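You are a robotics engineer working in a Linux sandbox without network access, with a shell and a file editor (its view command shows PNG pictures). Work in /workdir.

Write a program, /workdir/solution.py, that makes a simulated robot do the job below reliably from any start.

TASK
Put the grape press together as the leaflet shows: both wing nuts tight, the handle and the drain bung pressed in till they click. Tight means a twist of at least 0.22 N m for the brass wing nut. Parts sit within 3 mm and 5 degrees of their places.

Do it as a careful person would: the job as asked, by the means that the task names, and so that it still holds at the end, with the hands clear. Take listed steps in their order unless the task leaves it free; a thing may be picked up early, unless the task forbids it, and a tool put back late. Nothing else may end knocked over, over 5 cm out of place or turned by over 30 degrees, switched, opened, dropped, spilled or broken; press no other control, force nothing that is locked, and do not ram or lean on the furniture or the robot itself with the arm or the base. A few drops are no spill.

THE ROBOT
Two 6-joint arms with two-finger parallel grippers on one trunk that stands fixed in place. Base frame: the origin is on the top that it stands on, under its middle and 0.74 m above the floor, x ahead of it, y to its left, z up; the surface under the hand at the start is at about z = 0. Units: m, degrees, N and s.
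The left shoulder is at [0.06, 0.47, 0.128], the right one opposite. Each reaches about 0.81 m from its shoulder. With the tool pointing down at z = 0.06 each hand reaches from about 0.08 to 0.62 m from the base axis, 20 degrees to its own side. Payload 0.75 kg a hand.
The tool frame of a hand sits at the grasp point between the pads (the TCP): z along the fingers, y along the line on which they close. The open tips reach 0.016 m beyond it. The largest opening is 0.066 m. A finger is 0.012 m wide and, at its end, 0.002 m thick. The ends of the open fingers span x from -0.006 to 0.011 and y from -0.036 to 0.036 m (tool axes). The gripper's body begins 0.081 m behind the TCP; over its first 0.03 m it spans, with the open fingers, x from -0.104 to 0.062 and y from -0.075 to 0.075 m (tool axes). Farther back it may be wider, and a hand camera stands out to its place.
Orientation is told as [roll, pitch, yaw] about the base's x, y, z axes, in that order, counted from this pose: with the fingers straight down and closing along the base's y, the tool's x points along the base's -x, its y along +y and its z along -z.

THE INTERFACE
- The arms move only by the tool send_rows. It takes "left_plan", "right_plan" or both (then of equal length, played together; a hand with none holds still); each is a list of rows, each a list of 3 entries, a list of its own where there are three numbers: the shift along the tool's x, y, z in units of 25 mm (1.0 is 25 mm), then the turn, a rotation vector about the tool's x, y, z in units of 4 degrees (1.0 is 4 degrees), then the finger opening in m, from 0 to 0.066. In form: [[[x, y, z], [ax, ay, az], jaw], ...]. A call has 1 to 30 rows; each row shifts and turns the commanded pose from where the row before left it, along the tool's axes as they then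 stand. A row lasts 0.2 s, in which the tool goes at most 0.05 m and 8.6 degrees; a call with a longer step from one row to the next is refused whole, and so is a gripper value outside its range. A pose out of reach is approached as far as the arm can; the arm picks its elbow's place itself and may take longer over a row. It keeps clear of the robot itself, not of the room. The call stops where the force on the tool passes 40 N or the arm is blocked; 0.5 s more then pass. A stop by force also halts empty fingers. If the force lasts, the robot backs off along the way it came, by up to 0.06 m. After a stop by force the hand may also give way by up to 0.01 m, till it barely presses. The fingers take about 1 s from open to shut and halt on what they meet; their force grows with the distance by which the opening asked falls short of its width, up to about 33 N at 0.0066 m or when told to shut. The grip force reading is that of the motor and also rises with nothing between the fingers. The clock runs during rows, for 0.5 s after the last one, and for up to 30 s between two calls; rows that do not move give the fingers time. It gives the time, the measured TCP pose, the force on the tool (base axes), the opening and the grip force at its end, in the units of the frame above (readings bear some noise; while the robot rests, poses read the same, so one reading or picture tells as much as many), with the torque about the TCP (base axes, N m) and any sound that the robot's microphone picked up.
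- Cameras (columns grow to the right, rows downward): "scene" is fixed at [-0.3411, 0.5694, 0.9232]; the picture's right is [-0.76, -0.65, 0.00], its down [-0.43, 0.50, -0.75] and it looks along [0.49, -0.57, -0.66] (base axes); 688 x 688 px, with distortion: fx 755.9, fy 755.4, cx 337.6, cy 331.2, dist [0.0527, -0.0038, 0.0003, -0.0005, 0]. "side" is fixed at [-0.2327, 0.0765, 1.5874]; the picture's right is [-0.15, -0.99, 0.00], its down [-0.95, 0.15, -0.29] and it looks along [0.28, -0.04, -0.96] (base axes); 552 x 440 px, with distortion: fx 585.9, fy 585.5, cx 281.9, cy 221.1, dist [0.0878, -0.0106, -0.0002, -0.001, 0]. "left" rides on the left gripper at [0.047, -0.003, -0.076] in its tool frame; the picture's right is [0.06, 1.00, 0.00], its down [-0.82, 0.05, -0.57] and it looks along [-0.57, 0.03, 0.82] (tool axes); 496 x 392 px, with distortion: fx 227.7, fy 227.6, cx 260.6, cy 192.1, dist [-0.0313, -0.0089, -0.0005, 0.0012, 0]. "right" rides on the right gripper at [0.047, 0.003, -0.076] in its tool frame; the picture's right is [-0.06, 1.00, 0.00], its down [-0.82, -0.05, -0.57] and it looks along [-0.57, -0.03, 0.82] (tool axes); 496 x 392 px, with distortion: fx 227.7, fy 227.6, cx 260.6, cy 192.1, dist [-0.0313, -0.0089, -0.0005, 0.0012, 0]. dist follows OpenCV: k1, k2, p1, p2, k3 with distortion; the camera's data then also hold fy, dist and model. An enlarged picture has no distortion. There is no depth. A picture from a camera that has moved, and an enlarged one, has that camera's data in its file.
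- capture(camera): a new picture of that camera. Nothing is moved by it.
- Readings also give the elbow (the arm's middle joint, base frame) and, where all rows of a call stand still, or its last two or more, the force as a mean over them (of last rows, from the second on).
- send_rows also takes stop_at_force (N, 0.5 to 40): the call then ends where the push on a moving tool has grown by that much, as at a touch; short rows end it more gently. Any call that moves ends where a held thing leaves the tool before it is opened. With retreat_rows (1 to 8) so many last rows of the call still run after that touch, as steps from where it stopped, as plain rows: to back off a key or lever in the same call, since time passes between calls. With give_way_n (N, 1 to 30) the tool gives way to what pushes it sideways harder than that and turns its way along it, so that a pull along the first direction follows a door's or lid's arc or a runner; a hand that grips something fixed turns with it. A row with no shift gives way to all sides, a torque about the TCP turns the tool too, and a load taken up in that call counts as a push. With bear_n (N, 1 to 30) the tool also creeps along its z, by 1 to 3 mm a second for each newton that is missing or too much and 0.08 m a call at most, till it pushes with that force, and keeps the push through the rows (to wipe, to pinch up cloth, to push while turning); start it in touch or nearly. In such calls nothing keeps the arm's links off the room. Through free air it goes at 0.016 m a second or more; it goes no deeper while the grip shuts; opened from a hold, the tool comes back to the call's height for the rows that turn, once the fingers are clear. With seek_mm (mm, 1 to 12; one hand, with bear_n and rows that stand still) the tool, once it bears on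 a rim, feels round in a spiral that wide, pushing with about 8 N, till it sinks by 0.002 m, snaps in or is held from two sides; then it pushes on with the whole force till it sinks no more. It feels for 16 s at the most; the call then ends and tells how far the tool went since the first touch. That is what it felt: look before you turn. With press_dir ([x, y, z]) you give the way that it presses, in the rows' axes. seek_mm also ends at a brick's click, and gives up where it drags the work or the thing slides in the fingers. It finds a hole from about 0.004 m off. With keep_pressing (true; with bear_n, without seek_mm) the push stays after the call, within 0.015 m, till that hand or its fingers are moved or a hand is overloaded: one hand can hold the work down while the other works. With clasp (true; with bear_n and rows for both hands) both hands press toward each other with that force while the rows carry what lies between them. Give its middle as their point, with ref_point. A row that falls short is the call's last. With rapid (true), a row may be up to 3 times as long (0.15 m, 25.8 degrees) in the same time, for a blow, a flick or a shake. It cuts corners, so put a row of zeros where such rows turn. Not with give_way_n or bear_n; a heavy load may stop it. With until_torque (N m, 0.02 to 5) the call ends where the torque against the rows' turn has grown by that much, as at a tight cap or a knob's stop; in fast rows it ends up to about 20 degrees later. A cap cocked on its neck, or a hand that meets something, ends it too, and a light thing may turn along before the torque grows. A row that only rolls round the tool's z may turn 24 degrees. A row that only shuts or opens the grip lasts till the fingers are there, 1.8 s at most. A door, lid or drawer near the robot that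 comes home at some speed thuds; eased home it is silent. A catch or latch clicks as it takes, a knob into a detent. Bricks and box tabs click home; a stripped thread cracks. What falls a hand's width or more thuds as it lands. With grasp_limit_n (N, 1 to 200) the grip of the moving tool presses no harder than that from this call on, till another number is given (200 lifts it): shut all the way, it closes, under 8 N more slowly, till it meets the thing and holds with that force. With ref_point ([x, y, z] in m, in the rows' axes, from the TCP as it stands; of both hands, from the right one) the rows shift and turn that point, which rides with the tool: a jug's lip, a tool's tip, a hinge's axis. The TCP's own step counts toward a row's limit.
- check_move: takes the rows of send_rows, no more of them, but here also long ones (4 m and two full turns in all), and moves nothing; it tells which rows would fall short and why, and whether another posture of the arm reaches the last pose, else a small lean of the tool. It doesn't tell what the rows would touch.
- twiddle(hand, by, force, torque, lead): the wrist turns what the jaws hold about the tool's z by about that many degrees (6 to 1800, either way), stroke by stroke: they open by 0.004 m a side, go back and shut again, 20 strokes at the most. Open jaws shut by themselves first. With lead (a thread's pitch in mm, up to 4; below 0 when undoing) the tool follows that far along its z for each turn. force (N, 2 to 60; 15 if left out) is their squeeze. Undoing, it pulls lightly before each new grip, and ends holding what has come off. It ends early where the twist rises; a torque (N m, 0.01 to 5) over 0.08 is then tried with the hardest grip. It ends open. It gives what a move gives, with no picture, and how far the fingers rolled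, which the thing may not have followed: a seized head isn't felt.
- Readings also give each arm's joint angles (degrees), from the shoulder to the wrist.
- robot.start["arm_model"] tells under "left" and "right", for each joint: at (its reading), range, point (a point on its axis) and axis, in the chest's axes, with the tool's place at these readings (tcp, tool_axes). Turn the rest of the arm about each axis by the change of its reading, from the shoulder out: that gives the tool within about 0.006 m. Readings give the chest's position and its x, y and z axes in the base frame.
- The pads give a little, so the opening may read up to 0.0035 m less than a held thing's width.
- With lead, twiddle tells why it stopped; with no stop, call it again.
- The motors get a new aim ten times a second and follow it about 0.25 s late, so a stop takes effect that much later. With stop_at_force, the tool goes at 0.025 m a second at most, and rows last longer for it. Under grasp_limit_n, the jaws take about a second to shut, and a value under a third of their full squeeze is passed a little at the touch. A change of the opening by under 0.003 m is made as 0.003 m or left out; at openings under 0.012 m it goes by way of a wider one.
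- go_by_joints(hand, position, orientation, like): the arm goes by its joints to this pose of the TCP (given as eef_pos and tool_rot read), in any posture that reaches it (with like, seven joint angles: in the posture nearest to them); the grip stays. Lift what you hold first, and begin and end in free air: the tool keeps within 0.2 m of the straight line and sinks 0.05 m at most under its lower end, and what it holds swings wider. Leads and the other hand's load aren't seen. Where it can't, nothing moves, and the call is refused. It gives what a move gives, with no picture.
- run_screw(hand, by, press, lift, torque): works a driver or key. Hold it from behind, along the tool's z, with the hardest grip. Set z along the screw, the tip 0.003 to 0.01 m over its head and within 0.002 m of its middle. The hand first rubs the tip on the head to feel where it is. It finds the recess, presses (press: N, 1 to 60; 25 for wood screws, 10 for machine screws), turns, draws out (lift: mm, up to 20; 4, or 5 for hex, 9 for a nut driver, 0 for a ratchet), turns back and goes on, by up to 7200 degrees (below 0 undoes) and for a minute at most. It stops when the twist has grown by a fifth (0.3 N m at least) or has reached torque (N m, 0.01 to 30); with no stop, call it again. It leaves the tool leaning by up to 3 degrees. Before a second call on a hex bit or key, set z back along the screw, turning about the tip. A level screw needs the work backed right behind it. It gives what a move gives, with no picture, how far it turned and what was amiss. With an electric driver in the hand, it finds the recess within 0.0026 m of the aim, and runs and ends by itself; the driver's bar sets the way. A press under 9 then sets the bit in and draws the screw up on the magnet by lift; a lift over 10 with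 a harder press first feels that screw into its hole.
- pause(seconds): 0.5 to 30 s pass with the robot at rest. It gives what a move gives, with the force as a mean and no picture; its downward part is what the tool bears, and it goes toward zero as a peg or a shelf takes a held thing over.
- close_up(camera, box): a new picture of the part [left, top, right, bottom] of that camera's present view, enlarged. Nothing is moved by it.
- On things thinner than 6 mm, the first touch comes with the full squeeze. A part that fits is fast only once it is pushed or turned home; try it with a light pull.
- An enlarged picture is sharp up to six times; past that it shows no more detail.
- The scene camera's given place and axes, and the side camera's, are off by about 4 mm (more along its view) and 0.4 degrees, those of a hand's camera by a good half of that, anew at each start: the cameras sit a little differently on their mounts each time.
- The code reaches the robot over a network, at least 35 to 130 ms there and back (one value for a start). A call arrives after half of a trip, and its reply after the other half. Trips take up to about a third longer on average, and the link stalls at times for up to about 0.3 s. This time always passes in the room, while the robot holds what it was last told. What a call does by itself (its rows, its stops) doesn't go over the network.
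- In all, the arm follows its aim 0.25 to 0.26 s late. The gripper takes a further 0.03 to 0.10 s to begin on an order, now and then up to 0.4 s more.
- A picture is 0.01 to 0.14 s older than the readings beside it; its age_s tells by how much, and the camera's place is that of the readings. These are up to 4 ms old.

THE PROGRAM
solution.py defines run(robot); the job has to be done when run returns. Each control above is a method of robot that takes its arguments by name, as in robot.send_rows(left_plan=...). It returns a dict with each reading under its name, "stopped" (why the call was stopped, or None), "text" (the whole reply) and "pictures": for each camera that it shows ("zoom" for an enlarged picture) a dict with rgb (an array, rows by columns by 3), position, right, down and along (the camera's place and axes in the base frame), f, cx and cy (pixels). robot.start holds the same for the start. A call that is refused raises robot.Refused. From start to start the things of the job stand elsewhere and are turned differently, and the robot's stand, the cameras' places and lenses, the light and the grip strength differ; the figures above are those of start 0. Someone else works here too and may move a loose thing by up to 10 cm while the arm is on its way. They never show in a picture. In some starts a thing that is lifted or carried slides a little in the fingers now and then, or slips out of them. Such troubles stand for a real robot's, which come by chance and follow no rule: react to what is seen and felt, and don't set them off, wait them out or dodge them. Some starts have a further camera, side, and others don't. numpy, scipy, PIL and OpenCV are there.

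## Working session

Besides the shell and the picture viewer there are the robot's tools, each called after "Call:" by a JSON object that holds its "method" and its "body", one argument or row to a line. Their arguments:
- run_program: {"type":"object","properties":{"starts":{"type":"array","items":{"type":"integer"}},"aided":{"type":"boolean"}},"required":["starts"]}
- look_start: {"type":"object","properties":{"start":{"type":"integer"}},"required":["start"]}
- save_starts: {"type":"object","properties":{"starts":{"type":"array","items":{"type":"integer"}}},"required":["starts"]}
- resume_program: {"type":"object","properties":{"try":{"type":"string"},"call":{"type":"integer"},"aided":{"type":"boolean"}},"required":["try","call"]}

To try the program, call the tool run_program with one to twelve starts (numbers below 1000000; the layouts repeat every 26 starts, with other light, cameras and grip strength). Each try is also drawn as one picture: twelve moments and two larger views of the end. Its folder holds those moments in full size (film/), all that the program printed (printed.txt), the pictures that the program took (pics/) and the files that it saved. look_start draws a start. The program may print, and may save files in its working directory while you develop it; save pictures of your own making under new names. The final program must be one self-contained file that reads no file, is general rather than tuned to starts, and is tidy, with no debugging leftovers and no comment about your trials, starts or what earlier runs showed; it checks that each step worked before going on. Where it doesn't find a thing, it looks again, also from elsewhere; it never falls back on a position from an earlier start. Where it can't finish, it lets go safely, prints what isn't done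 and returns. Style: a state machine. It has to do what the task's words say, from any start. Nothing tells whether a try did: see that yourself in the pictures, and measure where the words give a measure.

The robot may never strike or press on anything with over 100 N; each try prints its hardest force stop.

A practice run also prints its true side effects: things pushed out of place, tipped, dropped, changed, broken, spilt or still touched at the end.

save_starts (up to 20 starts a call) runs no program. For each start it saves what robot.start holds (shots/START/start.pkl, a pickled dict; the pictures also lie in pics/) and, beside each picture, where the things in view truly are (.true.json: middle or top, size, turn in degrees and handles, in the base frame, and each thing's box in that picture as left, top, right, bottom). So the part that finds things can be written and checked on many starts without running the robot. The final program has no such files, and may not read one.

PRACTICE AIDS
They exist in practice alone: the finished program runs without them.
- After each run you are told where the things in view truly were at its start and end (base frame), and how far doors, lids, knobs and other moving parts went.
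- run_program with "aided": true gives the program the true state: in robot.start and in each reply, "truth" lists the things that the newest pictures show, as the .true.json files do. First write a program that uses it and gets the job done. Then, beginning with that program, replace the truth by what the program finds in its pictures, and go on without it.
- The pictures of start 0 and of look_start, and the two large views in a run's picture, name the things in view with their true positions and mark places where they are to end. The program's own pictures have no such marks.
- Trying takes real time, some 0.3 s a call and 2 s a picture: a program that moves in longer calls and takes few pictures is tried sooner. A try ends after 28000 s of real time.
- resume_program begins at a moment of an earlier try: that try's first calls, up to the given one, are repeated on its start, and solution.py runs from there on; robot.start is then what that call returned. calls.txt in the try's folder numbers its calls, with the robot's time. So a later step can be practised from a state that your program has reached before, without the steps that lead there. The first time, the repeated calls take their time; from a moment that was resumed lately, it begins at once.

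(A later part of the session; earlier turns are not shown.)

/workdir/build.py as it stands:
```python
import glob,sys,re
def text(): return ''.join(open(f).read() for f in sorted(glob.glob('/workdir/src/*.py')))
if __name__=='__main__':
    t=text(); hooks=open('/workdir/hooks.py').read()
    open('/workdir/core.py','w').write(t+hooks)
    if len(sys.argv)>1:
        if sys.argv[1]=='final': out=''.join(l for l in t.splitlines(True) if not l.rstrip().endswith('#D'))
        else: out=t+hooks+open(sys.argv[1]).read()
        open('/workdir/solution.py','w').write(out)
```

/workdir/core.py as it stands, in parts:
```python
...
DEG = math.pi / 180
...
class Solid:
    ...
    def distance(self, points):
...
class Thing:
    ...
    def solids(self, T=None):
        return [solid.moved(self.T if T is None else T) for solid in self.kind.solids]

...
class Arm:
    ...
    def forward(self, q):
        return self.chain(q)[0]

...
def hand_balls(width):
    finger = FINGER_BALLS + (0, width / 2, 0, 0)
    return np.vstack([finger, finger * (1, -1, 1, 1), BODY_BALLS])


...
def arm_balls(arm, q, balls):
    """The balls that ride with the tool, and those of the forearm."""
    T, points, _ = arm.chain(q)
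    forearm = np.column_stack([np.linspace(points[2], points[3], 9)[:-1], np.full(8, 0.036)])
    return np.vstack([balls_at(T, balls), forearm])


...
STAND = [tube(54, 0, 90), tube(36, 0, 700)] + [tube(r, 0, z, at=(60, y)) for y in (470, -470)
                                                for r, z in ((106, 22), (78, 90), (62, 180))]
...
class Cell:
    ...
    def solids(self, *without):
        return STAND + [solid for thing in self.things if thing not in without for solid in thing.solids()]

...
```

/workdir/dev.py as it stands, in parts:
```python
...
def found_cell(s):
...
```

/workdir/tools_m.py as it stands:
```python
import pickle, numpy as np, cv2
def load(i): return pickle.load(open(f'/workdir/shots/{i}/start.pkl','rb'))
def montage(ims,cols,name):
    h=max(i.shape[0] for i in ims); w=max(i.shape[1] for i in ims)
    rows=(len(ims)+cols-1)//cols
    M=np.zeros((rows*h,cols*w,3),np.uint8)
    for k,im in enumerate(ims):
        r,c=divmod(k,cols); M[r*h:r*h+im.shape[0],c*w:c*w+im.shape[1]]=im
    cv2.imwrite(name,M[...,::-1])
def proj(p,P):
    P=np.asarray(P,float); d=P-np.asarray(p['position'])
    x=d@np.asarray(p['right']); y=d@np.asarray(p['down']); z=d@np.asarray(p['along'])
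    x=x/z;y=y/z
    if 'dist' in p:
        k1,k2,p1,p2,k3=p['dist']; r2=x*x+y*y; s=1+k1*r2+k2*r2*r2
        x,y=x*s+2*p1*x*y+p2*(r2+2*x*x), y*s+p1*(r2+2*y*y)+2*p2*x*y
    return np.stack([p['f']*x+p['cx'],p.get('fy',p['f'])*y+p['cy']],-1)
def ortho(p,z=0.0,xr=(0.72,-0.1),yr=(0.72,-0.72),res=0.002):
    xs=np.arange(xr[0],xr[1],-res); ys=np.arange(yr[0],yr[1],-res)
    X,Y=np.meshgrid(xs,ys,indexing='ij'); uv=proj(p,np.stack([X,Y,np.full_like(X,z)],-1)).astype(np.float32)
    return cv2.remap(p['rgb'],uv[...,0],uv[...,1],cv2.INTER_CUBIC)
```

View /workdir/tmp/a.png

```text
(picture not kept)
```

```bash
cd /workdir && ./py - <<'EOF'
from dev import *
im=cv2.imread('runs/033_start9/film.png'); cv2.imwrite('tmp/a.png',im[600:])
c=found_cell(9); a=c.arms[0]; q=np.array([-80.25,35.05,76.76,-3.69,64.45,-123.92])*DEG
b=arm_balls(a,q,hand_balls(.054))
print(a.forward(q)[:3])
for name,S in [('stand',STAND)]+[(t.kind.name,t.solids()) for t in c.things]:
    d=np.min([s.distance(b[:,:3])-b[:,3] for s in S],0)
    if d.min()<.04: print(name,'%.0f'%(d.min()*1e3),b[d.argmin()]*1e3)
EOF
```

```text
[[-0.7  -0.71 -0.05  0.14]
 [-0.71  0.7  -0.07 -0.04]
 [ 0.09 -0.02 -1.    0.03]]
stand 28 [ 81.33 -19.47  81.26   1.68]
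stave 16 [190.48 -71.25 121.26  14.  ]
wing nut -2 [116.8  -13.68  14.94   0.07]
```

View /workdir/tmp/a.png

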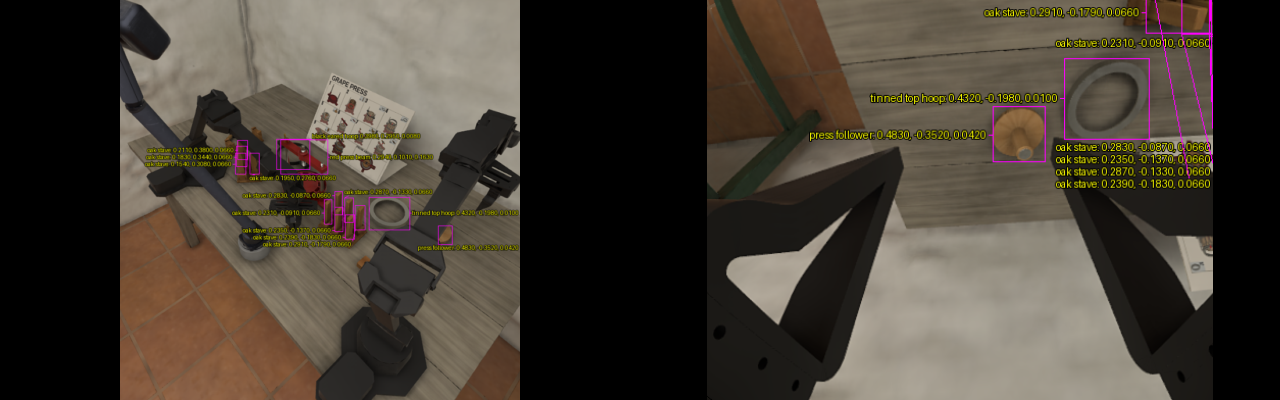

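```bash
cd /workdir && wc -l src/*.py hooks.py build.py && ls
```

```text
   115 src/a_geom.py
   145 src/b_mesh.py
   221 src/c_parts.py
   329 src/d_vision.py
   294 src/e_arm.py
   123 src/f_space.py
   184 src/g_find.py
   134 src/h_cell.py
   165 src/i_plan.py
   165 src/j_hands.py
   232 src/k_job.py
    64 hooks.py
     9 build.py
  2180 total
__pycache__
build.py
core.py
dev.py
dims.py
ed.py
hooks.py
kin0.py
lg
mv.py
pics
py
runs
shots
solution.py
src
start0
tmp
tools_m.py
x_1.py
x_10.py
x_11.py
x_12.py
x_13.py
x_14.py
x_2.py
x_3.py
x_4.py
x_5.py
x_6.py
x_7.py
x_8.py
x_9.py
x_steps.py
x_survey.py
```

```bash
cd /workdir && cat src/k_job.py
```

```text
# ---------------------------------------------------------------- the state machine

SEATS = SLOTS + [HOOP_SEAT, TOP_SEAT, FOLLOWER_SEAT, BEAM_SEAT] + NUT_SEATS + [HANDLE_SEAT, BUNG_SEAT]
SEARCH_STEPS = [(0, 0), (0, 0)] + [(r * math.cos(2.4 * k), r * math.sin(2.4 * k)) for k, r in enumerate(np.linspace(1.2, 3, 10))]


class Job(Hands):
    """Each state is a method that returns the next state."""

    def __init__(self, robot):
        super().__init__(robot)
        self.state, self.seat, self.plan, self.finished = "look", None, None, []

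    def open_seats(self):
        return [seat for seat in SEATS if seat.name not in self.finished]

    @property
    def part(self):
        """The part that is at the present seat."""
        return next((thing for thing in self.things if thing.seat is self.seat), None)

    def look(self):
        self.rise()
        self.go_high(self.arms[1], self.home(self.arms[1]))
        for arm in self.arms:
            self.survey(arm, SURVEY_SPOTS)
            self.go_high(arm, self.home(arm))
        self.pictures += [self.fixed_photo(name) for name in self.fixed_cameras]
        self.find_base()
        for arm in self.arms:
            self.calibrate(arm)
            self.go_high(arm, self.home(arm))
        self.find_things()
        LOG('found', [(t.kind.name, t.centre.round(3).tolist()) for t in self.things if t.kind is not STAVE])  #D
        return "choose"

    def choose(self):
        seats = self.open_seats()
        if not seats:
            return "done"
        self.seat = seats[0]
        for seat in seats:
            for thing in self.loose(seat.kind) if seat.kind is not self.seat.kind else ():
                if self.crowds(thing) if seat is BEAM_SEAT else self.will_be_shut_in(thing):
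                    self.plan, _ = self.relay(thing, self.leaves(seat, self.solids(thing)), 0.025)
                    if self.plan:
                        self.seat = None
                        return "take"
        self.plan, leaves = self.share_out([seat for seat in seats if seat.kind is self.seat.kind])
        if self.plan.cost > 6:
            first, cost = self.relay(self.plan.thing, leaves)
            if first and cost + 2 < self.plan.cost:
                self.plan, self.seat = first, None
        if self.plan.cost >= NEVER:
            raise Setback(f"no way to fit the {self.seat.name}")
        return "take"

    def take(self):
        plan = self.plan
        LOG('==', self.seat.name if self.seat else 'relay ' + plan.thing.kind.name, plan.arm.hand, 'grip', plan.thing.kind.grips.index(plan.grip), plan.cost, plan.leave.T[:3, 3])  #D
        self.grasp(plan.arm, plan.thing, plan.grip, plan.take)
        return "insert" if self.seat else "put_down"

    def put_down(self):
        arm, stop = self.plan.arm, self.plan.leave
        self.see_hold(arm)
        self.go(arm, self.posture_for(arm, raised(stop.T, LIFT), stop.lifted))
        self.see_hold(arm)
        self.bring(arm, raised(stop.T, 5 * MM), 0.3)
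        left = self.bring(arm, raised(stop.T, -4 * MM), 0.12, learn=False)
        LOG('down', left * 1e3)  #D
        self.let_go(arm, self.plan.grip.opening)
        self.plan.thing.T = self.plan.rest
        return "choose"

    def insert(self):
        arm, stop, seat = self.plan.arm, self.plan.leave, self.seat
        in_base = inverse(self.base.T) @ stop.T
        path = self.route(arm, stop.lifted)
        path = path[:self.open_view(arm, path) + 1]
        for aside in SEARCH_STEPS:
            self.travel(arm, path)
            self.see_hold(arm)
            self.go(arm, self.posture_for(arm, raised(stop.T, seat.lift), stop.lifted))
            goal = self.see_press(arm) @ in_base
            goal = pose(goal[:3, 3], stop.T[:3, :3])
            if self.lower(arm, seat, goal, np.r_[aside, 0] * MM):
                return "start_thread" if seat.kind is NUT else "release"
            self.bring(arm, raised(goal, seat.lift), 0.3, learn=False)
            path = self.route(arm, path[-1])
        raise Setback(f"the {seat.name} does not go in")

    def lower(self, arm, seat, goal, aside):
        """Lowers the held part past each height at which it may catch; tells whether it got all the way down."""
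        points = place(self.hold, seat.kind.balls[:, :3])
        err = lambda: f6(offset(goal, arm.tool @ self.hold))  #D
        arm.settle(raised(shifted(goal, aside), seat.gates[0] + 3 * MM) @ inverse(self.hold), points, 0.6 * MM)
        LOG('over', err())  #D
        for gate in seat.gates:
            if gate is not seat.gates[0]:
                self.bring(arm, raised(goal, gate + 3 * MM), 0.25, learn=False)
                LOG('above %.0f' % (gate * 1e3), err())  #D
            if not self.pass_gate(arm, seat, shifted(raised(goal, gate), aside)):
                return False
        if seat.slide:
            return True
        left = self.bring(arm, raised(goal, -3 * MM), 0.2, learn=False) - 3 * MM
        LOG('down', err())  #D
        return left < 4 * MM or bool(seat.kind.presses)

    def pass_gate(self, arm, seat, gate):
        """Works the held part down past the pose `gate`, swaying it where it catches."""
        err = lambda: f6(offset(gate, arm.tool @ self.hold))  #D
        self.bring(arm, raised(gate, -(5 if seat.kind is STAVE else 4) * MM), 0.12, learn=False)
        LOG('gate', err())  #D
        for burst in range(4):
            if seat.kind is not STAVE:
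                self.see_hold(arm)
            height = self.height_over(arm, gate)
            if -3 * MM < height < -1.2 * MM:
                height = self.bring(arm, raised(gate, -7 * MM), 0.12, learn=False) - 6 * MM
                LOG('more', err())  #D
            if height < -3 * MM or seat.kind is STAVE or burst == 3:
                return height < -3 * MM
            arm.push = -UP * 3, self.hold[:3, 3]
            arm.sway_to(raised(gate, -1 * MM) @ inverse(self.hold), self.hold[:3, 3], 4.5 * MM, 1.5 * DEG * bool(seat.kind.turns))
            arm.push = None
            LOG('sway', err())  #D

    def release(self):
        arm, thing = self.plan.arm, self.plan.thing
        self.let_go(arm, self.plan.grip.release)
        seated = raised(self.plan.leave.T, -self.seat.slide)
        thing.seat = self.seat
        if thing.kind.presses:
            self.refit(arm, thing, 1.5, 1.5)
            LOG('left at', f6(offset(seated, thing.T)))  #D
            return "press"
        thing.T = seated
        self.refit(arm, thing, 1.5, 1.5)
        LOG('seated', f6(offset(seated, thing.T)))  #D
        thing.T = seated
        self.finished.append(self.seat.name)
        return "choose"

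    def start_thread(self):
        arm, nut = self.plan.arm, self.plan.thing
        arm.push = -UP * 2, self.hold[:3, 3]
        arm.follow([arm.q, arm.q], learn=False)
        arm.push = None
        axis, before = place(arm.tool, self.hold[:3, 3]), arm.q[5]
        arm.roll(STROKE, 10 * DEG)
        self.let_go(arm, 0.054, 0)
        nut.seat, nut.T = self.seat, flat_pose(*axis[:2], yaw_of(nut.T), axis[2])
        arm.roll(before - arm.q[5], 20 * DEG)
        return "screw"

    def over_nut(self, arm, nut):
        """The posture in which a stroke begins: upright, or leaning a little where the arm is stretched."""
        T = flat_pose(*nut.T[:2, 3], yaw_of(nut.T), nut.T[2, 3])
        pinch, outward = place(T, Z * 13 * MM), unit((T[:3, 3] - arm.shoulder) * (1, 1, 0))
        for lean in range(5):
            leaning = pose(pinch, turn(np.cross(outward, UP) * lean * DEG)) @ pose(-pinch)
            found = [q for alike in NUT.alike(T) for q in arm.postures(leaning @ alike @ NUT.grips[0].T)
                     if q[4] > 0 and q[5] + STROKE < JOINT_MAX[5]]
            if found and (found[0][2] > 50 * DEG or lean == 4):
                return min(found, key=lambda q: abs(q[5] + STROKE / 2))
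        raise Setback("the wing nut is out of reach")

    def screw(self):
        arm, nut = self.plan.arm, self.part
        for _ in range(24):
            want = nut.T  #D
            self.refit(arm, nut, 1.5, 1.0)
            LOG('nut', (nut.T[:3, 3] - (self.base.T @ self.seat.T)[:3, 3]) * 1e3, offset(want, nut.T)[3:] / DEG)  #D
            q = self.over_nut(arm, nut)
            arm.follow([arm.q, q], 0.6)
            arm.settle(arm.forward(q), tolerance=0.8 * MM, tries=1)
            arm.set_jaw(0)
            before = arm.q[5]
            stopped = arm.roll(STROKE, 10 * DEG, until_torque=0.15)
            LOG('rolled %.0f' % ((arm.q[5] - before) / DEG), 'twist', arm.twist, arm.force, arm.reply[arm.hand + '_ft_torque'], 'w', arm.width * 1e3, 'q3', arm.q[2] / DEG)  #D
            if stopped:
                for _ in range(14):
                    arm.roll(2 * DEG, 1 * DEG)
                    LOG('+2: %.1f' % ((arm.q[5] - before) / DEG), arm.twist, arm.width * 1e3)  #D
                    if arm.twist > 0.52:
                        break
            nut.T = spun(nut.T, nut.T[:3, 3], before - arm.q[5])
            arm.set_jaw(0.054)
            if stopped:
                want = nut.T  #D
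                self.refit(arm, nut, 1.5, 1.0)
                LOG('tight', (nut.T[:3, 3] - (self.base.T @ self.seat.T)[:3, 3]) * 1e3, offset(want, nut.T)[3:] / DEG)  #D
                self.finished.append(self.seat.name)
                return "choose"
            arm.roll(before - arm.q[5], 20 * DEG)
        raise Setback(f"the {self.seat.name} does not get tight")

    def press(self):
        part = self.part
        solids = self.solids(part)
        stop, arm, grip = min(((best_stop(arm, grip, part.kind.alike(part.T), LIFT, solids, 0.0, grip.cost), arm, grip)
                               for arm in self.arms for grip in part.kind.presses), key=lambda way: way[0].cost)
        LOG('press', arm.hand, part.kind.presses.index(grip), stop.cost, stop.at / DEG)  #D
        tip = TIP * MM
        self.move(arm, stop.lifted, 0.04)
        self.refit(arm, part, 1.5, 2)
        arm.set_jaw(0)
        tool = pose(place(part.T @ grip.T, tip), (stop.T @ grip.T)[:3, :3]) @ pose(-tip)
        arm.settle(raised(tool, 4 * MM), tip[None])
        self.line(arm, raised(tool, -1 * MM), 0.12, learn=False)
        q = arm.solve(tool, arm.q)
        arm.heard = []
        for force in range(6, 34, 3):
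            arm.push = -UP * force, tip
            try:
                arm.track(np.array([q, q]), learn=False, relax=False, sinking=True)
            except Stopped:
                break
            LOG(force, (place(arm.tool, tip) - place(tool, tip)) * 1e3, arm.force)  #D
            if arm.heard:
                break
        arm.push = None
        self.line(arm, raised(tool, LIFT), learn=False)
        arm.set_jaw(0.04)
        self.refit(arm, part, 3, 2)
        LOG('pressed', f6(offset(self.base.T @ self.seat.T, part.T)))  #D
        self.finished.append(self.seat.name)
        return "choose"
```

```bash
cd /workdir && cat src/j_hands.py
```

```text
# ---------------------------------------------------------------- taking, carrying and leaving things

class Setback(Exception):
    """A step did not go as planned."""


class Hands(Planner):
    """The moves that all steps share.  One arm works at a time while the other waits at home."""

    def __init__(self, robot):
        super().__init__(robot)
        self.held = self.hold = self.holder = None

    def balls(self, arm, jaw=None):
        if self.holder is arm:
            return carried_balls(self.held.kind, self.hold, arm.width)
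        return np.vstack([hand_balls(arm.jaw), hand_balls(arm.jaw if jaw is None else jaw)])

    def route(self, arm, q, jaw=None):
        path = free_path(arm, arm.q, q, self.balls(arm, jaw), self.solids(self.held))
        if path is None:
            raise Setback("no free path")
        return path

    def travel(self, arm, path, jaw=None):
        room = path_gaps(arm, path, self.balls(arm, jaw), self.solids(self.held))
        if jaw is not None:
            arm.jaw = jaw
        arm.follow(path, np.clip(room / 0.025, 0.25, 1.0))

    def go(self, arm, q, jaw=None):
        self.travel(arm, self.route(arm, q, jaw), jaw)

    def move(self, arm, q, jaw=None):
        for other in self.arms:
            if other is not arm and np.abs(other.q - self.home(other)).max() > 5 * DEG:
                self.go(other, self.home(other), OPEN)
        self.go(arm, q, jaw)

    def line(self, arm, T, speed=0.3, **options):
        path = arm.straight(arm.q, T, 0.005)
        if path is None:
            raise Setback("out of reach")
        arm.follow(path, speed, **options)

    # looking closely

    def close_photo(self, arm, points, margin):
        """An enlarged picture around some points."""
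        local = place(inverse(arm.camera(arm.reading)), points)
        uv, size = arm.lens.pixels(local), arm.lens.size
        pad = margin * arm.lens.f[0] / max(0.05, local[:, 2].mean())
        low, high = np.clip(uv.min(0) - pad, 0, size), np.clip(uv.max(0) + pad, 0, size)
        half = size / 2 * max(0.2, ((high - low) / size).max())
        if half[0] > 0.42 * size[0]:
            return arm.photo()
        centre = np.clip((low + high) / 2, half, size - half)
        return arm.photo(np.r_[centre - half, centre + half])

    def refit(self, arm, thing, shift=4.0, lean=0.8):
        """Fits a resting thing anew in a close picture."""
        kind = thing.kind
        picture = self.close_photo(arm, place(thing.T, kind.balls[:, :3]), 3 * shift * MM)
        view, fits = self.view(picture, self.blockers(thing)), []
        for T in [thing.T] if thing.T[2, 2] > 0.7 else [thing.T, spun(thing.T, thing.centre, math.pi)]:
            cov = spread((shift, shift, 1.2), (lean, lean, max(1.5, 0.04 * shift / kind.radius)))
            fits.append(find_pose(kind.mesh, T, about(cov, T[:3, 3] - thing.centre), [view]))
        fit = max(fits, key=lambda fit: fit.share)
        LOG('refit', kind.name, f6(offset(thing.T, fit.T)), fit.share, fit.count)  #D
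        SHOW('refit ' + kind.name, view, (kind.mesh, fit.T))  #D
        if fit.share < 0.3 or fit.count < 40:
            raise Setback(f"the {kind.name} is not where it was")
        thing.T = fit.T

    def see_hold(self, arm):
        """Measures how the held thing sits in the fingers."""
        kind = self.held.kind
        picture = self.close_photo(arm, place(arm.tool @ self.hold, kind.balls[:, :3]), 0.012)
        view, tool = self.view(picture, self.blockers(self.held)), arm.forward(picture.reading + arm.offsets)
        droop = np.r_[0, 0, 0, np.cross(place(self.hold, kind.centre) - PINCH * MM, tool[2, :3])] * 4 * DEG / 0.07
        cov = about(spread((2, 0.7, 2), (1.5, 4, 1.5)) + np.outer(droop, droop), self.hold[:3, 3] - PINCH * MM)
        fit = find_pose(kind.mesh, tool @ self.hold, turned(cov, tool[:3, :3]), [view])
        LOG('hold', kind.name, f6(offset(self.hold, inverse(tool) @ fit.T)), fit.share, fit.count, 'sd', f6(np.sqrt(np.diag(turned(fit.cov, tool[:3, :3].T)))), 'w', arm.width * 1e3)  #D
        SHOW('hold ' + kind.name, view, (kind.mesh, fit.T))  #D
        if fit.share < 0.35 or fit.count < 40:
            raise Setback(f"the {kind.name} has slipped")
        self.hold = inverse(tool) @ fit.T

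    def open_view(self, arm, path):
        """The index of the last posture on a path at which nothing hides the held thing from the camera."""
        points = place(inverse(arm.mount) @ self.hold, self.held.kind.balls[:, :3])
        points = points[arm.lens.inside(arm.lens.pixels(points)) & (points[:, 2] > 0.02)]
        hiding = []
        for q in path:
            view = View(arm.lens, arm.forward(q) @ arm.mount, self.blockers(self.held))
            hiding.append(hidden(points * (1 + 0.03 / np.linalg.norm(points, axis=1, keepdims=True)), view.blockers).sum())
        return len(path) - 1 - int(np.argmin(hiding[::-1]))

    def see_press(self, arm):
        """The base's pose as this arm finds it from where it stands; the beam shows it too, once it is on."""
        picture, calibration = arm.photo(), self.calibration
        beams = [beam for beam in self.all(BEAM) if beam.seat]
        mesh = joined(BASE.mesh, *[BEAM.mesh.moved(BEAM_SEAT.T[:3, 3], BEAM_SEAT.T[:3, :3]) for _ in beams])
        blockers = self.blockers(self.base, self.held, *beams)
        if self.holder is arm:
            blockers.append((self.held.kind.mesh, arm.tool @ self.hold))
        view, prior = self.view(picture, blockers), calibration.base
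        fit = fit_pose(mesh, prior, calibration.doubt(arm, picture.reading) + spread(0.8, 0.15), [view])
        LOG('base', f6(offset(prior, fit.T)), fit.share, fit.count, 'sd', f6(np.sqrt(np.diag(fit.cov))))  #D
        SHOW('base', view, (mesh, fit.T))  #D
        return fit.T if fit.share > 0.4 and fit.count > 80 else prior

    # taking and leaving

    def grasp(self, arm, thing, grip, stop):
        self.move(arm, stop.back, grip.opening)
        self.refit(arm, thing)
        thing.T = min(thing.kind.alike(thing.T), key=lambda T: norm(offset(T, stop.T)[3:]))
        if not thing.kind.turns:
            thing.T = thing.T @ flat_pose(0, 0, yaw_of(inverse(thing.T) @ stop.T))
        if norm(offset(thing.T, stop.T)[3:]) > 20 * DEG:
            raise Setback(f"the {thing.kind.name} lies another way")
        tool = thing.T @ grip.T
        arm.settle(tool @ pose(-Z * BACK_OFF), tolerance=1.5 * MM, tries=1)
        self.line(arm, tool)
        LOG('at', f6(offset(tool, arm.tool)), 'q', arm.q / DEG)  #D
        arm.settle(tool, tolerance=0.7 * MM, tries=2)
        before = arm.tool
        arm.set_jaw(0)
        LOG('shut', f6(offset(tool, arm.tool)), arm.width * 1e3, arm.reply[arm.hand + '_finger_force'])  #D
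        if not max(1 * MM, grip.width - 4.5 * MM) < arm.width < grip.width + 2 * MM:
            raise Setback(f"the fingers missed the {thing.kind.name}")
        hold = inverse(before) @ thing.T
        pinched = place(grip.T, PINCH * MM)
        hold[1, 3] -= place(hold, pinched)[1]
        self.held, self.hold, self.holder = thing, hold, arm
        arm.load = thing.kind.mass, place(hold, thing.kind.centre)
        self.line(arm, raised(arm.tool, LIFT))

    def posture_for(self, arm, T, q):
        """The posture near q that puts the held thing at the pose T."""
        found = arm.posture_near(T @ inverse(self.hold), q)
        if found is None:
            raise Setback("out of reach")
        return found

    def bring(self, arm, T, speed, **options):
        """Moves the held thing straight to the pose T, and tells how far above that it has stayed."""
        self.line(arm, T @ inverse(self.hold), speed, **options)
        return self.height_over(arm, T)

    def height_over(self, arm, T):
        """How far the held thing's highest point is above where the pose T puts it."""
        points = self.held.kind.balls[:, :3]
        return (place(arm.tool @ self.hold, points) - place(T, points))[:, 2].max()

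    def let_go(self, arm, opening, back_off=BACK_OFF):
        self.held.T = arm.tool @ self.hold
        self.held = self.holder = arm.load = None
        arm.follow([arm.q, arm.q], learn=False, relax=False)
        arm.set_jaw(opening)
        if back_off:
            self.line(arm, arm.tool @ pose(-Z * back_off), 0.4)
```

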